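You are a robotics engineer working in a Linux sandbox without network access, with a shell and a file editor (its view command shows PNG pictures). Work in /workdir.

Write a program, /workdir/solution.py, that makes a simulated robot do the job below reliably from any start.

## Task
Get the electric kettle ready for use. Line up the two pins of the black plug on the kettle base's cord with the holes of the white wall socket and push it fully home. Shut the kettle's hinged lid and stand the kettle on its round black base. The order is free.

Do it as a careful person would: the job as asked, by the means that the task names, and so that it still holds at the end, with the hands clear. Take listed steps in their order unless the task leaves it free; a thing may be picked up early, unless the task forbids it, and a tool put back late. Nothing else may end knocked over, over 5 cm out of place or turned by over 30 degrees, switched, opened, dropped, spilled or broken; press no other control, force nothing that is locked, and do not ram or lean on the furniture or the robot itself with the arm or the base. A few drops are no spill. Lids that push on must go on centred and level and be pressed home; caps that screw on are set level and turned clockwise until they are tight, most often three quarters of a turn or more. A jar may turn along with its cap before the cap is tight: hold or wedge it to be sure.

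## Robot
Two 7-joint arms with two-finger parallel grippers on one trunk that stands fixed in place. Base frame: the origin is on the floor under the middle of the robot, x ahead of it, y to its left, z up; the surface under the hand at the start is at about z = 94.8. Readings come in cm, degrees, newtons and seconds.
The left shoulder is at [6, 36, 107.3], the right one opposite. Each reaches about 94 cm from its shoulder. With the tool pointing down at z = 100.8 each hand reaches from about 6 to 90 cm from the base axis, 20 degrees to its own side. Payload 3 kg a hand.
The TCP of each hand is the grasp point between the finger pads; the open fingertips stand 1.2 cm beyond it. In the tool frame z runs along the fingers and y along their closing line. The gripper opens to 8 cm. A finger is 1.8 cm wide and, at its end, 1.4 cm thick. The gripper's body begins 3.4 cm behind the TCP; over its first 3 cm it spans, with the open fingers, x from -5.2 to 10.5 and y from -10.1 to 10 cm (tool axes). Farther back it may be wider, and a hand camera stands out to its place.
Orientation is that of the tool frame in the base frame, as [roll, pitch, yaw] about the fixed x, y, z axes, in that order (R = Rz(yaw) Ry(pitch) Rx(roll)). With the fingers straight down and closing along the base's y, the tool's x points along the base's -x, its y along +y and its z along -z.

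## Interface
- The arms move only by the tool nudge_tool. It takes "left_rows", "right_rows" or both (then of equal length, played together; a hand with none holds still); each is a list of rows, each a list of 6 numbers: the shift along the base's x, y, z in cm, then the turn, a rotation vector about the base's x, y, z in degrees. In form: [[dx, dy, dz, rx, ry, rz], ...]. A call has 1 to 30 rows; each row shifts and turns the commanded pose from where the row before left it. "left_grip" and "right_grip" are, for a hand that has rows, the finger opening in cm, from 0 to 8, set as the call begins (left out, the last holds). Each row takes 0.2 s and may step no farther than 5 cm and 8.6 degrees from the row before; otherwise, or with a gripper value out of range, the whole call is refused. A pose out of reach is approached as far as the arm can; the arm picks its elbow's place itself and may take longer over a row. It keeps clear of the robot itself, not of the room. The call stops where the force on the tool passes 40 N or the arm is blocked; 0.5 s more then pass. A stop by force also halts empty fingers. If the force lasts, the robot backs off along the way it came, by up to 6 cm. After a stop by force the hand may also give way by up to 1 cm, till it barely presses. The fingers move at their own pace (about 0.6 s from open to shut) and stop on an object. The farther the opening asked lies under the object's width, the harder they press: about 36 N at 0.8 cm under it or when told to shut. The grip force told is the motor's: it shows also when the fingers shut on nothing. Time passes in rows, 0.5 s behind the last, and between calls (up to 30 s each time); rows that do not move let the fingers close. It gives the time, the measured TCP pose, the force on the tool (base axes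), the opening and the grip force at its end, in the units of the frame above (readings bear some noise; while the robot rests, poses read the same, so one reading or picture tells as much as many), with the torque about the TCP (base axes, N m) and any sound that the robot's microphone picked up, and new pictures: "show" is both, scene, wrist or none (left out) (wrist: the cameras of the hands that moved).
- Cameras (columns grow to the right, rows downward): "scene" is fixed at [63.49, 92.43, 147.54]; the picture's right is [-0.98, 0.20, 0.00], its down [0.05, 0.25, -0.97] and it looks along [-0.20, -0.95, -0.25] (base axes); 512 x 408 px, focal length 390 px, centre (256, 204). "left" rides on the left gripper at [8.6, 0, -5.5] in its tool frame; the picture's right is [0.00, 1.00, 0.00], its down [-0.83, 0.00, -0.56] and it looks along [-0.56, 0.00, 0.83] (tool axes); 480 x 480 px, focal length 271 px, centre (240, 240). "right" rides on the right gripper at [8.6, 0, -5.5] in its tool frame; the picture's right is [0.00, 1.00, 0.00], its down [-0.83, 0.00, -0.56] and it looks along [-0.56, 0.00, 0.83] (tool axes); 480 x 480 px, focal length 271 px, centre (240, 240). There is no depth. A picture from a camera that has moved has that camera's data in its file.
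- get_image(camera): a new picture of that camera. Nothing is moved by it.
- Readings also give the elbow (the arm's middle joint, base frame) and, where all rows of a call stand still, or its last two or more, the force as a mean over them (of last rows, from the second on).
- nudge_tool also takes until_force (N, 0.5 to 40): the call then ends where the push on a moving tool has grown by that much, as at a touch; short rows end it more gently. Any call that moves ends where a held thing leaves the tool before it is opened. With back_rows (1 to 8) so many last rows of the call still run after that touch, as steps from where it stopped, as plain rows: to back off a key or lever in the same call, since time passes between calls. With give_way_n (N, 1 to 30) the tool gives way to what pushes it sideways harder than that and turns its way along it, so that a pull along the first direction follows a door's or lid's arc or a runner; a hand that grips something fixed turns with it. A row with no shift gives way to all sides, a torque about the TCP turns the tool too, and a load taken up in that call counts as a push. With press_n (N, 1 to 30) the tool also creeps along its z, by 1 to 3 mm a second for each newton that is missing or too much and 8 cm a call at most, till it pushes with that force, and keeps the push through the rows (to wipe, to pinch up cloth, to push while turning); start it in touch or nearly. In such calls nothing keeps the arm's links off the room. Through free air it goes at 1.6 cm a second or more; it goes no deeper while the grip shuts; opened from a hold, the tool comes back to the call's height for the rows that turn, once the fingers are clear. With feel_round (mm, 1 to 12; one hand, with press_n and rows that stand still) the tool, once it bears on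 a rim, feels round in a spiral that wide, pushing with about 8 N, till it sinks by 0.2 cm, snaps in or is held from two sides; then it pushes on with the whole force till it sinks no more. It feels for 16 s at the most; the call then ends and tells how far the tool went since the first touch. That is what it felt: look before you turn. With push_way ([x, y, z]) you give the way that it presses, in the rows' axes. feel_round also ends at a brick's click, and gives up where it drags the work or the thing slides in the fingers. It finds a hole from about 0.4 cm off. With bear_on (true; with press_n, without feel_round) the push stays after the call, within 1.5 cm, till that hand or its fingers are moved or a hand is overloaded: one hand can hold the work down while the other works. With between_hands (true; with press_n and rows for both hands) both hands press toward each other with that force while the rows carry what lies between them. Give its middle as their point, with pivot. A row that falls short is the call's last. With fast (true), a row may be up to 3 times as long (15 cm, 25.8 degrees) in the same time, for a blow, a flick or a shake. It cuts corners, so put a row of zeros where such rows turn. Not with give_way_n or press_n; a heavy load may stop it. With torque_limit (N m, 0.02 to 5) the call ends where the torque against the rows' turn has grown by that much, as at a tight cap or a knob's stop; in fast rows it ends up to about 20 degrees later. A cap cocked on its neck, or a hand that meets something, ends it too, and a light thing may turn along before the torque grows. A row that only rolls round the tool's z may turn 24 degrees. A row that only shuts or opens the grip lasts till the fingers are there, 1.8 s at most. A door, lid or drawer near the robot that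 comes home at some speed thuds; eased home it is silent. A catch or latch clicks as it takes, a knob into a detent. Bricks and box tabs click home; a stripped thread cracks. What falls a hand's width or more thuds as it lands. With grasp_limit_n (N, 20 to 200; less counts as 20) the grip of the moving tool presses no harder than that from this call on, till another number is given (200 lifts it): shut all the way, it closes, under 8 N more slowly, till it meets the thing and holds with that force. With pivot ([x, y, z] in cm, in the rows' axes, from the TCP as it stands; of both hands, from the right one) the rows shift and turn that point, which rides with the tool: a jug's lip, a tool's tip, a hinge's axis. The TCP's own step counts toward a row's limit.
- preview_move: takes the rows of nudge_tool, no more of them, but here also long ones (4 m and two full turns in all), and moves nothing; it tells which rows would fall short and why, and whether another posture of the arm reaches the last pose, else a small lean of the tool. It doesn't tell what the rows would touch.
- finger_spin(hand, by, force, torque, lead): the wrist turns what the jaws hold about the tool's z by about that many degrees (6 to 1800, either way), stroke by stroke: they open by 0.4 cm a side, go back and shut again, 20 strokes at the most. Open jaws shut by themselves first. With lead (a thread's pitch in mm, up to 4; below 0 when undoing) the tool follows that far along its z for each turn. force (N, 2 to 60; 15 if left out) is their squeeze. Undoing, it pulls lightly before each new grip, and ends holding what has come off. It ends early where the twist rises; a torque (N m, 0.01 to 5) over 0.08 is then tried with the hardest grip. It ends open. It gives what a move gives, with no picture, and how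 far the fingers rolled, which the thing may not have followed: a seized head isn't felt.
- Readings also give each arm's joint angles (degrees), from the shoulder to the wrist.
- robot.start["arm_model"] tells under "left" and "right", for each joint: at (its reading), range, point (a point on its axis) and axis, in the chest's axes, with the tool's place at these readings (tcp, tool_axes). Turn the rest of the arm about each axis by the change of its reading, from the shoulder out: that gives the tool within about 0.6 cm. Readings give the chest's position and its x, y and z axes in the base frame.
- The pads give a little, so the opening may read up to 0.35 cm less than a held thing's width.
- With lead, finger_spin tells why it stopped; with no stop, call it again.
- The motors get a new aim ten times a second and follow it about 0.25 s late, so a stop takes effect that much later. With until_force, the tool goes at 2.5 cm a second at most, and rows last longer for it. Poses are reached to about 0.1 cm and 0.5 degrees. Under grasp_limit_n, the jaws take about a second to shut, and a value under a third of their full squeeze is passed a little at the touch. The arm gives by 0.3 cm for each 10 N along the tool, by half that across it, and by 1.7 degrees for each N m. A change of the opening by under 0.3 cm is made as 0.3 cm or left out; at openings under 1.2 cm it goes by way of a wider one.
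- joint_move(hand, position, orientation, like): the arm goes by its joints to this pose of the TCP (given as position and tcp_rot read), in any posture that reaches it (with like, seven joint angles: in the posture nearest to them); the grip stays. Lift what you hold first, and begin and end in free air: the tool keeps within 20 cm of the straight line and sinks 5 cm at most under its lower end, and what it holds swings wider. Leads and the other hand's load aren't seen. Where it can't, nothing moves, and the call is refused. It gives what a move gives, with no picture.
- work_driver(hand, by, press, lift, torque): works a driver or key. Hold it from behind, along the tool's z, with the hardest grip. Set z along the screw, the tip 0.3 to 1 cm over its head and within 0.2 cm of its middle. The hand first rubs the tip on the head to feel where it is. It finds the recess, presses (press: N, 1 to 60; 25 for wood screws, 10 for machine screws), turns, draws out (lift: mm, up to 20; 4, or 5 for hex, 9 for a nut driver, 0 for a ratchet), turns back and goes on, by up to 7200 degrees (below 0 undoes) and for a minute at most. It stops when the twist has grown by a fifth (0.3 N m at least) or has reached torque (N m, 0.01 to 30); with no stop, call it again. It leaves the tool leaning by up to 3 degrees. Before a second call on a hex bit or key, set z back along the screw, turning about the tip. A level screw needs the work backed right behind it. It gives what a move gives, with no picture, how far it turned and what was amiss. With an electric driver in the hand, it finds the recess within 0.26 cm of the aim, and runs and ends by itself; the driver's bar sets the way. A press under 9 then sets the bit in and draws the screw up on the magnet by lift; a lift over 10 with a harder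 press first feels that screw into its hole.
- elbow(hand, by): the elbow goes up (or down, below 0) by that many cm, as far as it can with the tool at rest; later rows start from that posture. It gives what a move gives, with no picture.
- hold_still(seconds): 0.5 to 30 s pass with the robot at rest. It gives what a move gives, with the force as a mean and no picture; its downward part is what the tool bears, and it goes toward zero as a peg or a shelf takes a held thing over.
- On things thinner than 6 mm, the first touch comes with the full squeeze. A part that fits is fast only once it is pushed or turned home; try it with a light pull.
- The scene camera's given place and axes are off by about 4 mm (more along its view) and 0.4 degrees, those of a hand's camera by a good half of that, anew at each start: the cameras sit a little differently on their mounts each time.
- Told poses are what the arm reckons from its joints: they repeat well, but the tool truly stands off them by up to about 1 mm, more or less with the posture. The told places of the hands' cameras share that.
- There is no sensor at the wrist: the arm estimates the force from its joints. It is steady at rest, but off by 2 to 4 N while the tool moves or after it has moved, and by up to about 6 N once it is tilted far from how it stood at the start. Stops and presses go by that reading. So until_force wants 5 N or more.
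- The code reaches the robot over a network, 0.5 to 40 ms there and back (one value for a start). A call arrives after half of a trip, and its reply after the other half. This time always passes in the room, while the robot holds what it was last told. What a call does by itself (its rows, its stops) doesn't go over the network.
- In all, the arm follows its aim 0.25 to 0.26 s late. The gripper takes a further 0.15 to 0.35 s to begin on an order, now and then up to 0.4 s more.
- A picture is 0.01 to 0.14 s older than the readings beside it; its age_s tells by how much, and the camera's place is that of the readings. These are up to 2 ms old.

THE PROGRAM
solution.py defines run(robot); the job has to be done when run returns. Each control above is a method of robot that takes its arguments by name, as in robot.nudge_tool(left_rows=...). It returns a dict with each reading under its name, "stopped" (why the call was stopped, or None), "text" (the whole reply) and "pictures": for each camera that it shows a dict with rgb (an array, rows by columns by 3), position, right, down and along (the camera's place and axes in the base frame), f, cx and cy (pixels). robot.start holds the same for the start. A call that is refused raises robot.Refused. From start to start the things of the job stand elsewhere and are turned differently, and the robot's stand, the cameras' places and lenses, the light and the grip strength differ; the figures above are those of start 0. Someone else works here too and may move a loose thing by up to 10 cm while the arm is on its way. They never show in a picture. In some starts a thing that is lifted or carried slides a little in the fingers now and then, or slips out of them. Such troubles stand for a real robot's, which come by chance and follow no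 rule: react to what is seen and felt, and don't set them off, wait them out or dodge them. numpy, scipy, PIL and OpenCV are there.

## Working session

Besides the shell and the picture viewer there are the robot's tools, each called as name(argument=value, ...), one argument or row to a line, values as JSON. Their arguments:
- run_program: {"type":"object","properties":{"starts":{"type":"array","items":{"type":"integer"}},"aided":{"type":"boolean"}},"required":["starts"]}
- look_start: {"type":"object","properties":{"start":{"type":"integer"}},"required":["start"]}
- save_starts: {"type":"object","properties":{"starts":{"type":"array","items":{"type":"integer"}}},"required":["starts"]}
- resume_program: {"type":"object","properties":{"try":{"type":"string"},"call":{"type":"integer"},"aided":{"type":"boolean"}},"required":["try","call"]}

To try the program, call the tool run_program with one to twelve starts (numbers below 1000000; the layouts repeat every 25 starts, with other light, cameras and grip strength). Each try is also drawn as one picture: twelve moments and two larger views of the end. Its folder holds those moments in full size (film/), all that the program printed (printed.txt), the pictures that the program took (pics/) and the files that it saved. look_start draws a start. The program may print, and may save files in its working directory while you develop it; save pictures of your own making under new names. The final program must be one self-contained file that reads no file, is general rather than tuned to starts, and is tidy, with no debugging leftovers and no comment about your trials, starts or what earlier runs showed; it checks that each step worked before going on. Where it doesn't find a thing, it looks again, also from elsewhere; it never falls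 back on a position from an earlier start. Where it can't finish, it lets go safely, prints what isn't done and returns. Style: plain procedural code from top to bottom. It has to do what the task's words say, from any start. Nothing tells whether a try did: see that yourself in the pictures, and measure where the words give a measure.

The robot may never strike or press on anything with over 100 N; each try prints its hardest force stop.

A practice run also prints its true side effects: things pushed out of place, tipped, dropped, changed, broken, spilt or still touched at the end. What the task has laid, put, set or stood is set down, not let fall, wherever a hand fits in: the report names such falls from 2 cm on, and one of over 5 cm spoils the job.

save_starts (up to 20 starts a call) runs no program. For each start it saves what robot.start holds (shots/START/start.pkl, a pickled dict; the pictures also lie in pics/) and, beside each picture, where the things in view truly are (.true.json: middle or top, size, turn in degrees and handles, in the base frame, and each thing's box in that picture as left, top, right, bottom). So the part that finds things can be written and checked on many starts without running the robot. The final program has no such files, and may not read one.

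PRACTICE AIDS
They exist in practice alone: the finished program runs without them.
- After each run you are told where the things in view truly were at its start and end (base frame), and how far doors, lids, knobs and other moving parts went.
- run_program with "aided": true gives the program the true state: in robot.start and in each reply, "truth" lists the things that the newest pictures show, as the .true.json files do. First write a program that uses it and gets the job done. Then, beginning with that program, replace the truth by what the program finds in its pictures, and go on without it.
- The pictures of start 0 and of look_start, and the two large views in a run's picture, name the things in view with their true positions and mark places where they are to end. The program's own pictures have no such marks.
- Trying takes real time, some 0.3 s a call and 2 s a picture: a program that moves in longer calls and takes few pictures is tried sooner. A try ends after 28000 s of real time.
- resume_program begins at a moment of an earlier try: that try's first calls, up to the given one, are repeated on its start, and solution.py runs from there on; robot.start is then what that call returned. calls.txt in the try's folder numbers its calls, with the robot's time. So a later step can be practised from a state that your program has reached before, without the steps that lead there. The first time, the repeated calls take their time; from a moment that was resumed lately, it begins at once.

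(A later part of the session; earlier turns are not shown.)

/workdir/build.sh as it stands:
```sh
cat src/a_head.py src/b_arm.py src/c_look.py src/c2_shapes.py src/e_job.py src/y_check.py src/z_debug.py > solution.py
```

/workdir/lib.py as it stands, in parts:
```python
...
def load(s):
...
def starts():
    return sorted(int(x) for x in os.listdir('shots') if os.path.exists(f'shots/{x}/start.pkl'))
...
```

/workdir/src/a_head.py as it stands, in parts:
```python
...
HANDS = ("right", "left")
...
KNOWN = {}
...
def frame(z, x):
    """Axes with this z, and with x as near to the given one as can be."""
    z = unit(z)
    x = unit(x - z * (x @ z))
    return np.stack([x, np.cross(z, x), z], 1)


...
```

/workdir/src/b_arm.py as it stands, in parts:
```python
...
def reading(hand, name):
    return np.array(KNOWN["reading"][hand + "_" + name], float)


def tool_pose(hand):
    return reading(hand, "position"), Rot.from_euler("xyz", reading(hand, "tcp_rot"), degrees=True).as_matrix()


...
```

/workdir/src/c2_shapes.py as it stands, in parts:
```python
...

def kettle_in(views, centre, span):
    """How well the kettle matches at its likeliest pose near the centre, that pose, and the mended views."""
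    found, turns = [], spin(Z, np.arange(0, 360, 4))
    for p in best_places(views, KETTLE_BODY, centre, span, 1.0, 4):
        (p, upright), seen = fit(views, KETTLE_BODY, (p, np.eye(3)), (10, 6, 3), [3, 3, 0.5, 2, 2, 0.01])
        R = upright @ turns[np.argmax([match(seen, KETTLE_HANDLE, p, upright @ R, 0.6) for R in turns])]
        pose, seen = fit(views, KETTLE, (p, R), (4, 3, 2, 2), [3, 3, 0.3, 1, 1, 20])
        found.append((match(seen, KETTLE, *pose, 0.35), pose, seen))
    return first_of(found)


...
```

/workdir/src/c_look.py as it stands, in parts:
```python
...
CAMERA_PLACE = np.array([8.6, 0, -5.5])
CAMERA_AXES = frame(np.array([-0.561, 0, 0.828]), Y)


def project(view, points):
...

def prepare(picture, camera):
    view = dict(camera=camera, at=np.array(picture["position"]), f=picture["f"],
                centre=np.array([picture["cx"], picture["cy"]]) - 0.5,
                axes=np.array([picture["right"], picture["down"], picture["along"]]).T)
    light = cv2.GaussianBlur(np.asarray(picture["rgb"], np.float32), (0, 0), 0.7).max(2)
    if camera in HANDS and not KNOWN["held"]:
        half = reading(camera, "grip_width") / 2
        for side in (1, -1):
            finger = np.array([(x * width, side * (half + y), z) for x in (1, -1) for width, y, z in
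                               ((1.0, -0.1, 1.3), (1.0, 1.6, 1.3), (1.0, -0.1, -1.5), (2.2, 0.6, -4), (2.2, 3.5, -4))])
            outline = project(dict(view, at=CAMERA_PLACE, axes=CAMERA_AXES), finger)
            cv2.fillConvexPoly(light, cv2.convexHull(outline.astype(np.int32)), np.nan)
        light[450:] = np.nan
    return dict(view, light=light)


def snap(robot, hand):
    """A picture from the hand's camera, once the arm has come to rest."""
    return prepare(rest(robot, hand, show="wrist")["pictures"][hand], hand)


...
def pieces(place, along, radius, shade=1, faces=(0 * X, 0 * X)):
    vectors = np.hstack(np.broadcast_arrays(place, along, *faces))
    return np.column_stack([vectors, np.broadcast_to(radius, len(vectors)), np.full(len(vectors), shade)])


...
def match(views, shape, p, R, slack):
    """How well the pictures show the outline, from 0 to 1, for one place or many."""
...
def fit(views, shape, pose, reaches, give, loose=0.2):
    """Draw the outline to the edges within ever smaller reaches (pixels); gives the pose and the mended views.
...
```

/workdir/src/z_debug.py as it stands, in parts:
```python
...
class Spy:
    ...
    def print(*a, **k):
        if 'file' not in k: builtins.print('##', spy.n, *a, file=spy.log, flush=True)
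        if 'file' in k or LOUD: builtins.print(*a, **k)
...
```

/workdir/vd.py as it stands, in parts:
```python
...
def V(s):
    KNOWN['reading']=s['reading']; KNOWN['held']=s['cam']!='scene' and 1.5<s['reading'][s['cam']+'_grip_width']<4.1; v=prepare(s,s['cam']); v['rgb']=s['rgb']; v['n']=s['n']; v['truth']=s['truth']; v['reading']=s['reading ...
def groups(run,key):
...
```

View /workdir/v/a.png

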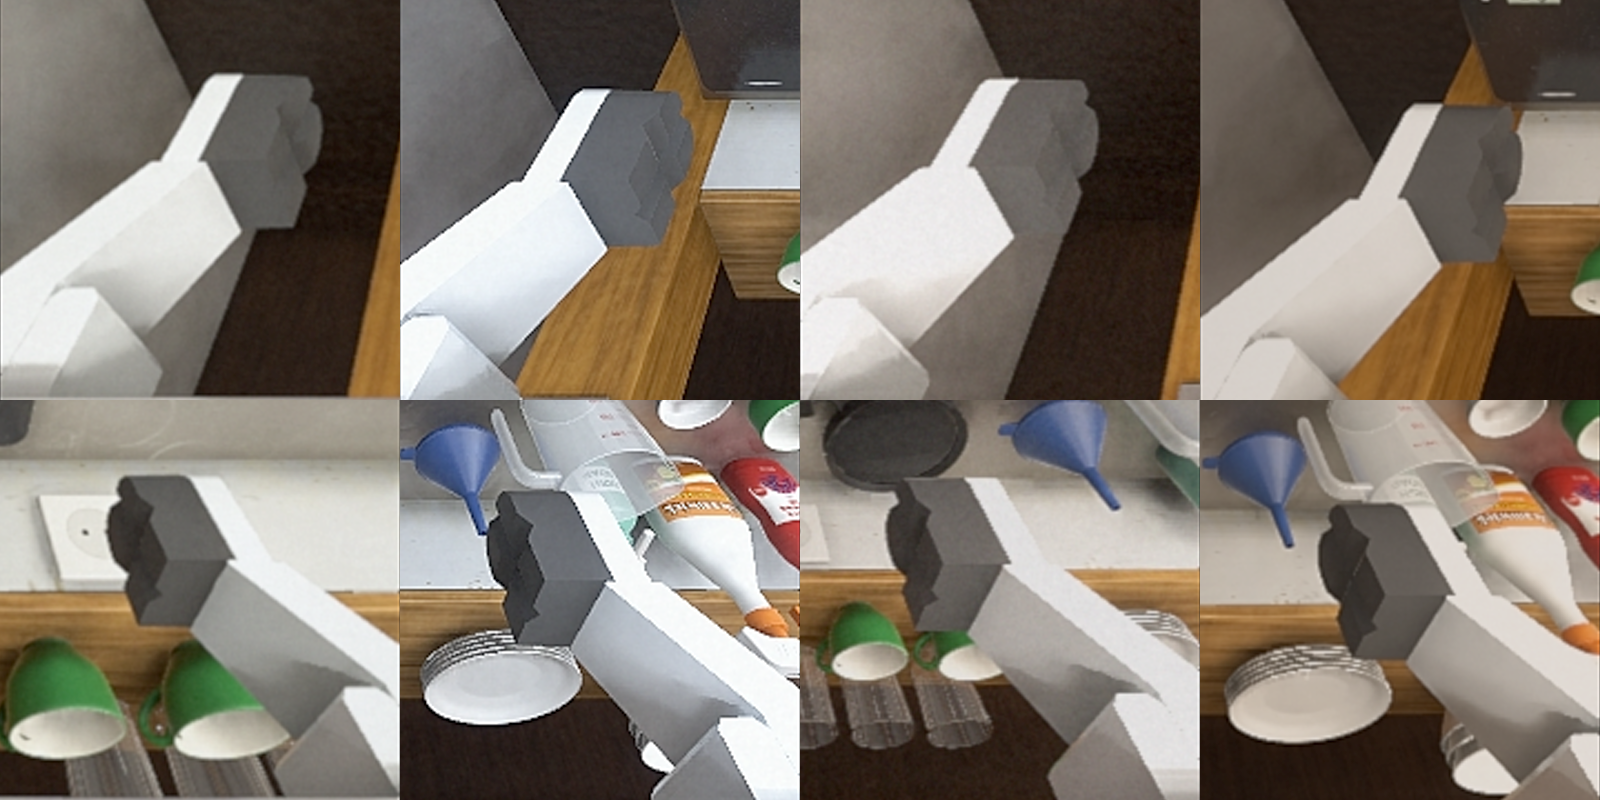

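```bash
cd /workdir && python3 - <<'E'
s=open('src/c_look.py').read()
s=s.replace('''    view = dict(camera=camera, at=np.array(picture["position"]), f=picture["f"],
                centre=np.array([picture["cx"], picture["cy"]]) - 0.5,
                axes=np.array([picture["right"], picture["down"], picture["along"]]).T)
''','''    axes = np.array([picture["right"], picture["down"], picture["along"]]).T
    view = dict(camera=camera, at=picture["position"] + axes @ MOUNTS.get(camera, 0 * X), axes=axes,
                f=picture["f"], centre=np.array([picture["cx"], picture["cy"]]) - 0.5)
''')
s=s.replace('''CAMERA_AXES = frame(np.array([-0.561, 0, 0.828]), Y)
''','''CAMERA_AXES = frame(np.array([-0.561, 0, 0.828]), Y)
MOUNTS = {}
''')
s=s.replace("((1.0, -0.1, 1.3), (1.0, 1.6, 1.3), (1.0, -0.1, -1.5), (2.2, 0.6, -4), (2.2, 3.5, -4))","((0.95, 0, 1.3), (0.95, 1.5, 1.3), (0.95, 0, -1.2), (1.6, 1.0, -4), (1.6, 3.2, -4))")
open('src/c_look.py','w').write(s)
s=open('src/c2_shapes.py').read()
s=s.replace('''def kettle_in(views''','''def measure_mount(view, hand, y=1.05, z=-0.65):
    """How far the hand's camera sits off its told place, by where the dark pads meet the white fingers."""
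    half = reading(hand, "grip_width") / 2
    seams = []
    for side in (1, -1):
        corner = np.array([0.88, side * (half + y), z])
        seams += [pieces(corner + np.linspace(0.2 * way, 1.5 * way, 10), sense * side * way, 0)
                  for way, sense in ((Z, -1), (-X, 1))]
    seams = np.vstack(seams)
    seen = fit([view], seams, tool_pose(hand), (20, 14, 9, 6, 4, 2), [0.001] * 6, 0.3)[1]
    global SC; SC=match(seen, seams, *tool_pose(hand), 0.08)
    if match(seen, seams, *tool_pose(hand), 0.08) > 0.5:
        MOUNTS[hand] = (seen[0]["at"] - view["at"]) @ view["axes"]


def kettle_in(views''',1)
open('src/c2_shapes.py','w').write(s)
E
sh build.sh; cat > t7.py <<'E'
from vd import *
D=[load(s)[0] for s in starts()]
y,z=1.05,-.65
for it in range(4):
    A=[];S=[]
    for d in D:
        KNOWN.update(reading=d,held=None)
        for h in HANDS:
            MOUNTS.clear(); measure_mount(prepare(d['pictures'][h],h),h,y,z); S.append(M.SC)
            if h in MOUNTS: A.append(MOUNTS[h])
    A=np.array(A); m=CAMERA_AXES@A.mean(0); print(y,z,len(A),np.sort(S)[:8],m,A.std(0),np.abs(A).max(0))
    k=7.69/(7.69+m[0]); y=(4+y)*k-4; z=(z+5.44-m[2])*k-5.44
E
python3 t7.py
```

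```text
Traceback (most recent call last):
  File "/workdir/t7.py", line 11, in <module>
    A=np.array(A); m=CAMERA_AXES@A.mean(0); print(y,z,len(A),np.sort(S)[:8],m,A.std(0),np.abs(A).max(0))
                     ~~~~~~~~~~~^~~~~~~~~~
ValueError: matmul: Input operand 1 does not have enough dimensions (has 0, gufunc core with signature (n?,k),(k,m?)->(n?,m?) requires 1)
```

```bash
cd /workdir && python3 - <<'E'
s=open('src/c_look.py').read()
s=s.replace('def prepare(picture, camera):','def prepare(picture, camera, with_fingers=False):').replace('    if camera in HANDS and not KNOWN["held"]:\n','    if camera in HANDS and not with_fingers:\n')
s=s.replace('["pictures"][hand], hand)','["pictures"][hand], hand, KNOWN["held"] is not None)')
open('src/c_look.py','w').write(s)
E
sed -i "s/prepare(s,s\['cam'\])/prepare(s,s['cam'],KNOWN['held'])/" vd.py; sed -i "s/\[h\],h),h,y,z/[h],h,True),h,y,z/" t7.py; sh build.sh; python3 t7.py
```

```text
1.05 -0.65 78 [0.93 0.93 0.93 0.93 0.93 0.94 0.94 0.94] [ 0.2  -0.01 -0.34] [0.16 0.16 0.31] [0.41 0.45 1.19]
0.9194404573194195 -0.4441029045303315 78 [0.93 0.93 0.93 0.93 0.93 0.93 0.93 0.93] [ 0.   -0.01 -0.  ] [0.16 0.16 0.3 ] [0.4  0.42 0.77]
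0.9188869063528822 -0.4444607392891937 78 [0.93 0.93 0.93 0.93 0.93 0.93 0.93 0.93] [ 0.   -0.01  0.  ] [0.16 0.16 0.3 ] [0.4  0.42 0.77]
0.9188855227863808 -0.4444626805769154 78 [0.93 0.93 0.93 0.93 0.93 0.93 0.93 0.93] [-0.   -0.01 -0.  ] [0.16 0.16 0.3 ] [0.4  0.42 0.77]
```

```bash
cd /workdir && ls && wc -l src/* && cat src/a_head.py src/b_arm.py
```

```text
build.sh
cal.py
cal2.py
common.py
dbg.py
fake.py
kin.py
lg.sh
lib.py
old
pics
plan0.py
runs
shots
sm.sh
solution.py
src
start0
t1.py
t2.py
t3.py
t4.py
t5.py
t6.py
t7.py
tk.py
v
vd.py
   99 src/a_head.py
  274 src/b_arm.py
  210 src/c2_shapes.py
  160 src/c_look.py
  276 src/e_job.py
   12 src/x_init.py
   34 src/y_check.py
   48 src/z_debug.py
 1113 total
"""Get the electric kettle ready: shut its lid, plug in its base, stand it on the base.

Lengths are in cm, angles in degrees, forces in N; places are in the robot's base frame.
A pose is a pair (position, rotation matrix).
"""
import warnings

import cv2
import numpy as np
from numpy.linalg import norm
from scipy import ndimage
from scipy.spatial.distance import cdist
from scipy.spatial.transform import Rotation as Rot

X, Y, Z = np.eye(3)
COUNTER = 94.8
HANDS = ("right", "left")

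ARMS = {}
KNOWN = {}


class Trouble(Exception):
    """A step has not worked."""


# ---------------------------------------------------------------- geometry

def unit(v):
    v = np.asarray(v, float)
    return v / norm(v, axis=-1, keepdims=True)


def spin(axis, degrees):
    """Rotation matrices about one axis, for one angle or many."""
    return Rot.from_rotvec(np.multiply.outer(degrees, axis), degrees=True).as_matrix()


def apply(R, v):
    return (R @ np.asarray(v)[..., None])[..., 0]


def heading(azimuth, elevation=0.0):
    a, e = np.broadcast_arrays(np.radians(azimuth), np.radians(elevation))
    return np.stack([np.cos(a) * np.cos(e), np.sin(a) * np.cos(e), np.sin(e)], -1)


def azimuth_of(v):
    return np.degrees(np.arctan2(v[1], v[0]))


def wrap(degrees):
    return (degrees + 180) % 360 - 180


def frame(z, x):
    """Axes with this z, and with x as near to the given one as can be."""
    z = unit(z)
    x = unit(x - z * (x @ z))
    return np.stack([x, np.cross(z, x), z], 1)


def turn_between(R0, R1):
    return Rot.from_matrix(R1 @ R0.T).as_rotvec(degrees=True)


def angle_about(axis, a, b):
    """The turn about axis that takes a toward b."""
    return np.degrees(np.arctan2(np.cross(a, b) @ axis, np.sum(a * b, -1) - (a @ axis) * (b @ axis)))


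def compose(a, b):
    return a[0] + a[1] @ b[0], a[1] @ b[1]


def invert(a):
    return -a[1].T @ a[0], a[1].T


def shifted(pose, by):
    return pose[0] + by, pose[1]


def tilt_of(R):
    return np.degrees(np.arccos(min(1, R[2, 2])))


def between(start, end, shift=5.0, turn=15.0):
    """Evenly spaced poses after start, up to and with end."""
    way, twist = end[0] - start[0], turn_between(start[1], end[1])
    count = int(max(norm(way) / shift, norm(twist) / turn)) + 1
    return [(start[0] + k * way, spin(twist, k) @ start[1]) for k in np.arange(1, count + 1) / count]


def through(stations):
    """Closely spaced poses from the first station to the last."""
    return stations[:1] + [pose for a, b in zip(stations, stations[1:]) for pose in between(a, b)]


# ---------------------------------------------------------------- arm model and planning

def build_arm(start, hand):
    """Joint axes in the base frame, and balls (link, centre, radius) that cover the arm."""
    model = start["arm_model"][hand]
    chest = np.array(start["chest position"])
    point = np.array(model["point"]) + chest
    axis = np.array([unit(a) for a in model["axis"]])
    tcp = np.array(model["tcp"]) + chest
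    tool = Rot.from_euler("xyz", start[hand + "_tcp_rot"], degrees=True).as_matrix()
    wrist = point[4]
    fore = axis[4] * np.sign(axis[4] @ (wrist - point[3]))
    balls = [(3, point[0] + k * (point[2] - point[0]), 6.5) for k in (0.4, 0.65, 0.9)]
    balls += [(3, point[3] + k * axis[3], 6.0) for k in (-6, 0, 6)]
    balls += [(4, wrist - k * fore, 6.0) for k in (34, 28, 22)]
    balls += [(5, wrist - k * fore + s * axis[5], r) for k, s, r in
              ((17, 5, 4.5), (12, 8.5, 3.5), (6, 9, 3.5), (0, 8, 5.0), (0, 3.5, 5.2), (0, -1, 5.2))]
    balls += [(6, tcp - k * tool[:, 2], 5.0) for k in (24, 19, 14)]
    balls += [(7, tcp + tool @ [0, k, -6.7], 3.4) for k in (-7.2, -3.6, 0, 3.6, 7.2)]
    balls += [(7, tcp + tool @ [9, 0, -6.5], 2.6), (7, tcp + tool @ [-3.8, 0, -6.5], 2.0)]
    balls += [(7, tcp + tool @ [0, k, -0.5], 1.7) for k in (-4, 0, 4)]
    link, centre, radius = (np.array(v) for v in zip(*balls))
    return dict(point=point, axis=axis, at=np.array(model["at"]), range=np.array(model["range"]),
                aside=np.array(start[hand + "_joint angles"]), tcp=tcp, tool=tool, link=link, centre=centre, radius=radius)


def forward(arm, q):
    """TCP, tool axes and ball centres for each row of joint angles."""
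    q = np.atleast_2d(q)
    R, t = np.tile(np.eye(3), (len(q), 1, 1)), np.zeros((len(q), 3))
    balls = np.zeros((len(q), len(arm["link"]), 3))
    for j in range(7):
        E = spin(arm["axis"][j], q[:, j] - arm["at"][j])
        t = t + apply(R, arm["point"][j] - E @ arm["point"][j])
        R = R @ E
        own = arm["link"] == j + 1
        balls[:, own] = apply(R[:, None], arm["centre"][own]) + t[:, None]
    return R @ arm["tcp"] + t, R @ arm["tool"], balls


def two_turns(first, second, a, b, branch):
    """Angles about two crossed axes with spin(first) spin(second) a = b, and where they exist."""
    rest = np.sum(a * a, -1) - (b @ first) ** 2 - (a @ second) ** 2
    middle = (np.outer(b @ first, first) + np.outer(a @ second, second)
              + np.outer(branch * np.sqrt(np.abs(rest)), np.cross(first, second)))
    return angle_about(first, middle, b), angle_about(second, a, middle), rest >= 0


def postures(arm, p, R):
    """All joint angles within range that give this tool pose, the last joint in fine steps."""
    point, axis, at = arm["point"], arm["axis"], arm["at"]
    low, high = arm["range"].T
    d7 = np.arange(low[6], high[6], 1.5) - at[6]
    G = R @ arm["tool"].T @ spin(axis[6], -d7)
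    flange = p + R @ arm["tool"].T @ (point[6] - arm["tcp"])
    to_shoulder = apply(G.transpose(0, 2, 1), point[0] - flange) + point[6] - point[4]
    upper, fore = point[0] - point[3], point[4] - point[3]
    cos = (upper @ upper + fore @ fore - np.sum(to_shoulder ** 2, 1)) / (2 * norm(upper) * norm(fore))
    bent = angle_about(axis[3], upper, fore)
    d4 = np.sign(bent) * np.degrees(np.arccos(np.clip(cos, -1, 1))) - bent
    seen = spin(axis[3], -d4) @ upper - fore
    found = []
    for wrist_branch in (1, -1):
        d5, d6, real = two_turns(axis[4], axis[5], to_shoulder, seen, wrist_branch)
        A = G @ spin(axis[5], -d6) @ spin(axis[4], -d5) @ spin(axis[3], -d4)
        for shoulder_branch in (1, -1):
            d1, d2, _ = two_turns(axis[0], axis[1], np.tile(axis[2], (len(A), 1)), A @ axis[2], shoulder_branch)
            d3 = angle_about(axis[2], axis[1], spin(axis[1], -d2) @ spin(axis[0], -d1) @ A @ axis[1])
            q = (np.stack([d1, d2, d3, d4, d5, d6, d7], 1) + at - low) % 360 + low
            found.append(q[real & (np.abs(cos) < 1) & np.all((q > low + 3) & (q < high - 3), 1)])
    return np.concatenate(found)


def joints(hand):
    return np.array(KNOWN["reading"][hand + "_joint angles"])


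def other_hand(hand):
    return HANDS[hand == "right"]


def clearance(hand, q, at_kettle=False):
    """Least room between the arm and the counter, the wall, the kettle and the rest of the robot."""
    arm = ARMS[hand]
    balls = forward(arm, q)[2]
    near_tool = arm["link"] >= 6
    gap = balls[..., 2] - COUNTER - np.where(near_tool, 0, 3)
    gap[:, -3:] += 3
    if KNOWN["socket"] is not None:
        gap = np.minimum(gap, KNOWN["socket"][0] + 4 * near_tool - balls[..., 0])
    if not at_kettle:
        for out, radius, height in ((0, 8, 32 if KNOWN["lid open"] else 23), (11, 3, 19.5)):
            top = KNOWN["kettle"][0] + KNOWN["kettle"][1] @ [out, 0, height]
            side, up = norm((balls - top)[..., :2], axis=-1) - radius, balls[..., 2] - top[2]
            gap = np.minimum(gap, np.where((side > 0) & (up > 0), np.hypot(side, up), np.maximum(side, up)))
    other = ARMS[other_hand(hand)]
    others = np.vstack([forward(other, other["aside"])[2][0], other["point"][0]])
    apart = cdist(balls.reshape(-1, 3), others) - np.append(other["radius"], 12)
    gap = np.minimum(gap, apart.min(1).reshape(gap.shape) - 2)
    own = np.minimum(norm(balls - arm["point"][0], axis=-1) - 10, balls[..., 0])
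    gap = np.minimum(gap, own + 50 * (arm["link"] < 5))
    return (gap - arm["radius"]).min(1)


def strain(hand, q, at_kettle=False):
    """How poor each posture is: near to things, to a joint's limit or to full stretch."""
    low, high = ARMS[hand]["range"].T
    gap = clearance(hand, q, at_kettle)
    return (2 * np.maximum(0, 5 - gap) ** 2 + 2000 * np.maximum(0, -gap)
            + 0.1 * np.sum(np.maximum(0, 14 - np.minimum(q - low, high - q)) ** 2, 1)
            + 0.15 * np.maximum(0, 42 - q[:, 3]) ** 2 + 0.01 * np.maximum(0, np.abs(q[:, 2]) - 60) ** 2)


def plan(hand, poses, from_here=False, at_kettle=False):
    """The cost and the postures of the best way through the poses; the cost is infinite if there is none."""
    before, cost, steps = joints(hand)[None], np.zeros(1), []
    for p, R in poses:
        q = postures(ARMS[hand], p, R)
        if not len(q):
            return np.inf, None
        change = cdist(q, before, "sqeuclidean")
        total = cost + (change / 100 + np.maximum(0, change - 50 ** 2) if steps or from_here else change / 2000)
        steps.append((q, total.argmin(1)))
        before, cost = q, total.min(1) + strain(hand, q, at_kettle)
    best, path = cost.argmin(), []
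    for q, came_from in reversed(steps):
        path.append(q[best])
        best = came_from[best]
    return (cost.min(), path[::-1]) if cost.min() < 1200 else (np.inf, None)


def cheapest(options, at_kettle=False):
    """Of options (hand, poses, added cost), the one that an arm follows best: hand, poses, first posture, cost."""
    best = None, None, None, np.inf
    for hand, poses, added in options:
        if added < best[3]:
            cost, path = plan(hand, poses, at_kettle=at_kettle)
            if cost + added < best[3]:
                best = hand, poses, path[0], cost + added
    return best


def free_way(hand, goal):
    """Postures that lead through free air to the goal, by a detour if need be."""
    start = joints(hand)
    low, high = ARMS[hand]["range"].T
    spread = np.linspace(0, 50, 500)[:, None] * np.random.default_rng(0).normal(size=(500, 7))
    vias = np.clip((start + goal) / 2 + spread, low + 8, high - 8)
    k = np.linspace(0, 1, 12)[:, None, None]
    ways = np.concatenate([start + k * (vias - start), vias + k * (goal - vias)])
    gap = clearance(hand, ways.reshape(-1, 7)).reshape(ways.shape[:2])
    tcp = forward(ARMS[hand], ways.reshape(-1, 7))[0].reshape(*gap.shape, 3)
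    gap = np.minimum(gap, tcp[..., 2] - COUNTER - 6)
    wanted = np.minimum(4, np.minimum(gap[0] + 0.2 * norm(tcp - tcp[0], axis=-1),
                                      gap[-1] + 0.2 * norm(tcp - tcp[-1], axis=-1)))
    lack = np.maximum(0, wanted - gap - 0.3).max(0)
    best = np.argmin(norm(vias - start, axis=1) + norm(goal - vias, axis=1) + 100 * lack)
    if gap[:, best].min() < min(1, gap[0, 0], gap[-1, 0]) - 0.7:
        raise Trouble("the %s arm has no free way" % hand)
    way = []
    for a, b in ((start, vias[best]), (vias[best], goal)) if best else ((start, goal),):
        way += list(np.linspace(a, b, int(np.max(np.abs(b - a) / [35, 35, 35, 45, 60, 60, 100])) + 2)[1:])
    return way


# ---------------------------------------------------------------- moving

def note(reply):
    KNOWN["reading"] = reply
    KNOWN["sounds"] += str(reply.get("heard") or "")
    if KNOWN["held"] and reading(KNOWN["hand"], "grip_width") < 1.5:
        thing, KNOWN["held"] = KNOWN["held"], None
        raise Trouble("the %s has slipped out of the fingers" % thing)
    return reply


def reading(hand, name):
    return np.array(KNOWN["reading"][hand + "_" + name], float)


def tool_pose(hand):
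    return reading(hand, "position"), Rot.from_euler("xyz", reading(hand, "tcp_rot"), degrees=True).as_matrix()


def nudge(robot, hand, rows, grip=None, **options):
    options[hand + "_rows"] = np.asarray(rows, float).tolist()
    if grip is not None:
        options[hand + "_grip"] = float(grip)
    return note(robot.nudge_tool(**options))


def rest(robot, hand, rows=2, **options):
    return nudge(robot, hand, np.zeros((rows, 6)), **options)


def glide(robot, hand, p, R=None, step=1.5, **options):
    """Move the tool along a straight line; gives why it was stopped, or None."""
    p0, R0 = tool_pose(hand)
    move = np.append(p - p0, np.zeros(3) if R is None else turn_between(R0, R))
    count = int(max(norm(move[:3]) / step, norm(move[3:]) / 5)) + 1
    for done in range(0, count, 30):
        stopped = nudge(robot, hand, [move / count] * min(30, count - done), **options)["stopped"]
        if stopped:
            return stopped
    return None


def take_posture(robot, hand, q):
    p, R, _ = forward(ARMS[hand], q)
    orientation = Rot.from_matrix(R[0]).as_euler("xyz", degrees=True)
    reply = note(robot.joint_move(hand=hand, position=p[0].tolist(), orientation=orientation.tolist(),
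                                  like=q.tolist()))
    if reply["stopped"]:
        raise Trouble(reply["stopped"])


def travel(robot, hand, goal):
    """Take the arm through free air to a posture, after putting the other one aside."""
    if KNOWN["hand"] == other_hand(hand):
        travel(robot, KNOWN["hand"], ARMS[KNOWN["hand"]]["aside"])
    KNOWN["hand"] = hand
    if np.abs(goal - joints(hand)).max() > 0.1:
        for q in free_way(hand, goal):
            take_posture(robot, hand, q)


def follow(robot, hand, poses, at_kettle=False):
    """Lead the tool from where it is through the poses."""
    path = plan(hand, poses, True, at_kettle)[1]
    if path is None:
        raise Trouble("the %s arm cannot follow the way" % hand)
    for q in path:
        take_posture(robot, hand, q)


def put_aside(robot, hand):
    """Hold the hand high up on its own side."""
    shoulder = ARMS[hand]["point"][0]
    outward = heading(35 * np.sign(shoulder[1]))
    ARMS[hand]["aside"] = plan(hand, [(shoulder + 42 * outward + 32 * Z, frame(-Z, -outward))])[1][0]
    travel(robot, hand, ARMS[hand]["aside"])


def reach(robot, hand, pose):
    """Ease the open fingers up to a thing."""
    glide(robot, hand, *pose, step=0.5, until_force=9)
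    if norm(tool_pose(hand)[0] - pose[0]) > 0.6:
        raise Trouble("something is in the fingers' way")


def take(robot, hand, thing, width):
    rest(robot, hand, 1, grip=0)
    if abs(reading(hand, "grip_width") - width) > 0.35:
        raise Trouble("the %s is not between the fingers" % thing)
    KNOWN["held"] = thing


def release(robot, hand, opening):
    KNOWN["held"] = None
    rest(robot, hand, 1, grip=opening)


def back_off(robot):
    """Set down whatever is held, let go of it and lift the hand clear."""
    hand = KNOWN["hand"]
    thing, KNOWN["held"] = KNOWN["held"], None
    p, R = tool_pose(hand)
    if thing == "kettle":
        glide(robot, hand, np.array([p[0], p[1], COUNTER + 17]), step=0.4, until_force=12)
    release(robot, hand, min(8, max(4.8, reading(hand, "grip_width") + 1.2)))
    if p[2] < COUNTER + 30:
        glide(robot, hand, tool_pose(hand)[0] - 7 * R[:, 2] + 2 * Z, step=0.5, until_force=20)
```

```bash
cd /workdir && cat src/c_look.py
```

```text
# ---------------------------------------------------------------- pictures

CAMERA_PLACE = np.array([8.6, 0, -5.5])
CAMERA_AXES = frame(np.array([-0.561, 0, 0.828]), Y)
MOUNTS = {}


def project(view, points):
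    local = (points - view["at"]) @ view["axes"]
    return (view["centre"] + view["f"] * local[..., :2] / np.maximum(local[..., 2:], 0.1)).astype(np.float32)


def sample(view, points, layer="light"):
    """What the picture shows at these places; NaN where they are out of view or behind the fingers."""
    pixels = project(view, points)
    return ndimage.map_coordinates(view[layer], [pixels[..., 1], pixels[..., 0]], order=1, cval=np.nan)


def prepare(picture, camera, with_fingers=False):
    axes = np.array([picture["right"], picture["down"], picture["along"]]).T
    view = dict(camera=camera, at=picture["position"] + axes @ MOUNTS.get(camera, 0 * X), axes=axes,
                f=picture["f"], centre=np.array([picture["cx"], picture["cy"]]) - 0.5)
    light = cv2.GaussianBlur(np.asarray(picture["rgb"], np.float32), (0, 0), 0.7).max(2)
    if camera in HANDS and not with_fingers:
        half = reading(camera, "grip_width") / 2
        for side in (1, -1):
            finger = np.array([(x * width, side * (half + y), z) for x in (1, -1) for width, y, z in
                               ((0.95, 0, 1.3), (0.95, 1.5, 1.3), (0.95, 0, -1.2), (1.6, 1.0, -4), (1.6, 3.2, -4))])
            outline = project(dict(view, at=CAMERA_PLACE, axes=CAMERA_AXES), finger)
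            cv2.fillConvexPoly(light, cv2.convexHull(outline.astype(np.int32)), np.nan)
        light[450:] = np.nan
    return dict(view, light=light)


def snap(robot, hand):
    """A picture from the hand's camera, once the arm has come to rest."""
    return prepare(rest(robot, hand, show="wrist")["pictures"][hand], hand, KNOWN["held"] is not None)


def look(robot, hand, target, distance, directions, count=9):
    """Pictures of the target from the first directions (azimuth, elevation) that the hand can reach."""
    views = []
    for azimuth, elevation in directions:
        back = heading(azimuth, elevation)
        rolls = spin(back, np.arange(0, 360, 30)) @ frame(-back, heading(azimuth + 90)) @ CAMERA_AXES.T
        poses = [(target + distance * back - R @ CAMERA_PLACE, R) for R in rolls]
        posture, cost = cheapest([(hand, [pose], 0) for pose in poses if pose[0][2] > COUNTER + 9])[2:]
        if len(views) < count and cost < 70 and clearance(hand, posture)[0] > 3:
            travel(robot, hand, posture)
            views.append(snap(robot, hand))
    return views


# ---------------------------------------------------------------- shapes and their outlines
# A shape is an array of short pieces of rounded edges. Each has a place, a direction, the normals of the
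# two faces that meet there (zero for a free tube), a radius, and a shade: 1 if it is darker than what lies
# behind it, -1 if lighter, 0 if it may be either.

def pieces(place, along, radius, shade=1, faces=(0 * X, 0 * X)):
    vectors = np.hstack(np.broadcast_arrays(place, along, *faces))
    return np.column_stack([vectors, np.broadcast_to(radius, len(vectors)), np.full(len(vectors), shade)])


def tube(start, end, radius, count, shade=1):
    place, along = np.linspace(start, end, count), unit(np.subtract(end, start))
    return np.vstack([pieces(place, side * along, radius, shade) for side in (1, -1)])


def rim(centre, axis, radius, count, shade=1, rounding=0.0):
    """The edge of a round face that looks along the axis."""
    out = spin(axis, np.arange(count) * 360 / count) @ unit(np.cross(axis, Y))
    return pieces(centre + (radius - rounding) * out - rounding * axis, np.cross(axis, out), rounding, shade, (out, axis))


def puck(radius, low, high, count):
    return np.vstack([rim(high * Z, Z, radius, count), rim(low * Z, -Z, radius, count)])


def box(size, rounding, count, shade=1):
    half, edges = np.diag(np.array(size) / 2 - rounding), []
    for i in range(3):
        for a in (half[i - 1], -half[i - 1]):
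            for b in (half[i - 2], -half[i - 2]):
                k = np.concatenate([[-1, -1], np.linspace(-1, 1, count), [1, 1]])[:, None]
                out = unit(unit(a) + np.outer([-1.7, -0.6] + [0] * count + [0.6, 1.7], unit(half[i])))
                edges.append(pieces(a + b + k * half[i], np.cross(out, unit(b)), rounding, shade, (out, unit(b))))
    return np.vstack(edges)


def outline(view, shape, p, R):
    """Points of the outline in this view, the ways across it from dark to light, and which are part of it."""
    place = np.asarray(p)[..., None, :] + shape[:, :3] @ R.T
    across = unit(np.cross(shape[:, 3:6] @ R.T, place - view["at"]))
    first, second = (np.sum(across * (shape[:, i:i + 3] @ R.T), -1) for i in (6, 9))
    across *= np.where(first + second < 0, -1, 1)[..., None]
    return place + shape[:, 12:13] * across, np.where(shape[:, 13:] < 0, -across, across), first * second >= 0


def match(views, shape, p, R, slack):
    """How well the pictures show the outline, from 0 to 1, for one place or many."""
    total, count = 0.0, 0.0
    for view in views:
        point, across, shown = outline(view, shape, p, R)
        dark, light = (sample(view, point + k * across) for k in (-slack, slack))
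        contrast = np.tanh(3 * np.log((light + 8) / (dark + 8)))
        contrast = np.where(shape[:, 13], contrast, np.abs(contrast))
        total += np.nansum(shown * np.maximum(contrast, -0.3), -1) / shown.sum(-1)
        count += np.sum(shown * np.where(np.isnan(contrast), 0.4, 1), -1) / shown.sum(-1)
    return total / count


def fit(views, shape, pose, reaches, give, loose=0.2):
    """Draw the outline to the edges within ever smaller reaches (pixels); gives the pose and the mended views.

    give tells how far the pose may well shift and turn, loose how far a camera may sit off its told place.
    """
    p, R = pose
    cameras = sorted({view["camera"] for view in views})
    give = np.concatenate([give[:3], np.radians(give[3:])] + [[0.7 if c == "scene" else loose] * 3 for c in cameras])
    moved = np.zeros(len(give))
    for reach in reaches:
        steps = np.linspace(-reach, reach, 21)
        rows, gaps, weights = [], [], []
        for view in views:
            own = slice(6 + 3 * cameras.index(view["camera"]), 9 + 3 * cameras.index(view["camera"]))
            view = dict(view, at=view["at"] + view["axes"] @ moved[own])
            point, across, shown = outline(view, shape, p, R)
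            point, across = point[shown], across[shown]
            pixel = norm(point - view["at"], axis=1, keepdims=True) / view["f"]
            dark, light = (sample(view, point + (steps + k)[:, None, None] * pixel * across) for k in (-0.8, 0.8))
            edge = np.nan_to_num((light - dark) / np.sqrt(light + dark + 16))
            edge = np.where(shape[shown, 13], np.maximum(edge, 0), np.abs(edge))
            liking = (np.sqrt(edge) * np.exp(-(steps / reach) ** 2)[:, None]).argmax(0)
            near = edge ** 3 * (np.abs(steps[:, None] - steps[liking]) <= 1.5) + 1e-9
            row = np.zeros((len(point), len(give)))
            row[:, :3], row[:, 3:6], row[:, own] = across, np.cross(point - p, across), -across @ view["axes"]
            rows.append(row / pixel)
            gaps.append(steps @ near / near.sum(0))
            weights.append(np.tanh(2 * edge[liking, np.arange(len(point))]) ** 2)
        rows, gaps, weights = (np.concatenate(part) for part in (rows, gaps, weights))
        step = np.zeros(len(give))
        for _ in range(4):
            trust = weights / (0.3 + (0.25 * reach) ** 2 + (gaps - rows @ step) ** 2)
            step = np.linalg.solve(rows.T * trust @ rows + np.diag(give ** -2), rows.T * trust @ gaps - moved / give ** 2)
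        moved += step
        p, R = p + step[:3], Rot.from_rotvec(step[3:6]).as_matrix() @ R
    seen = [dict(view, at=view["at"] + view["axes"] @ moved[6:].reshape(-1, 3)[cameras.index(view["camera"])])
            for view in views]
    return (p, R), seen


def best_places(views, shape, centre, span, step, count):
    """The places on a level grid round the centre where a round shape matches best."""
    x, y = np.meshgrid(np.arange(-span[0], span[0], step), np.arange(-span[1], span[1], step))
    grid = centre + np.stack([x, y, 0 * x], -1)
    score = match(views, shape, grid, np.eye(3), 0.8 * step)
    peaks = score == ndimage.maximum_filter(score, 5)
    return grid[peaks][np.argsort(-score[peaks])[:count]]
```

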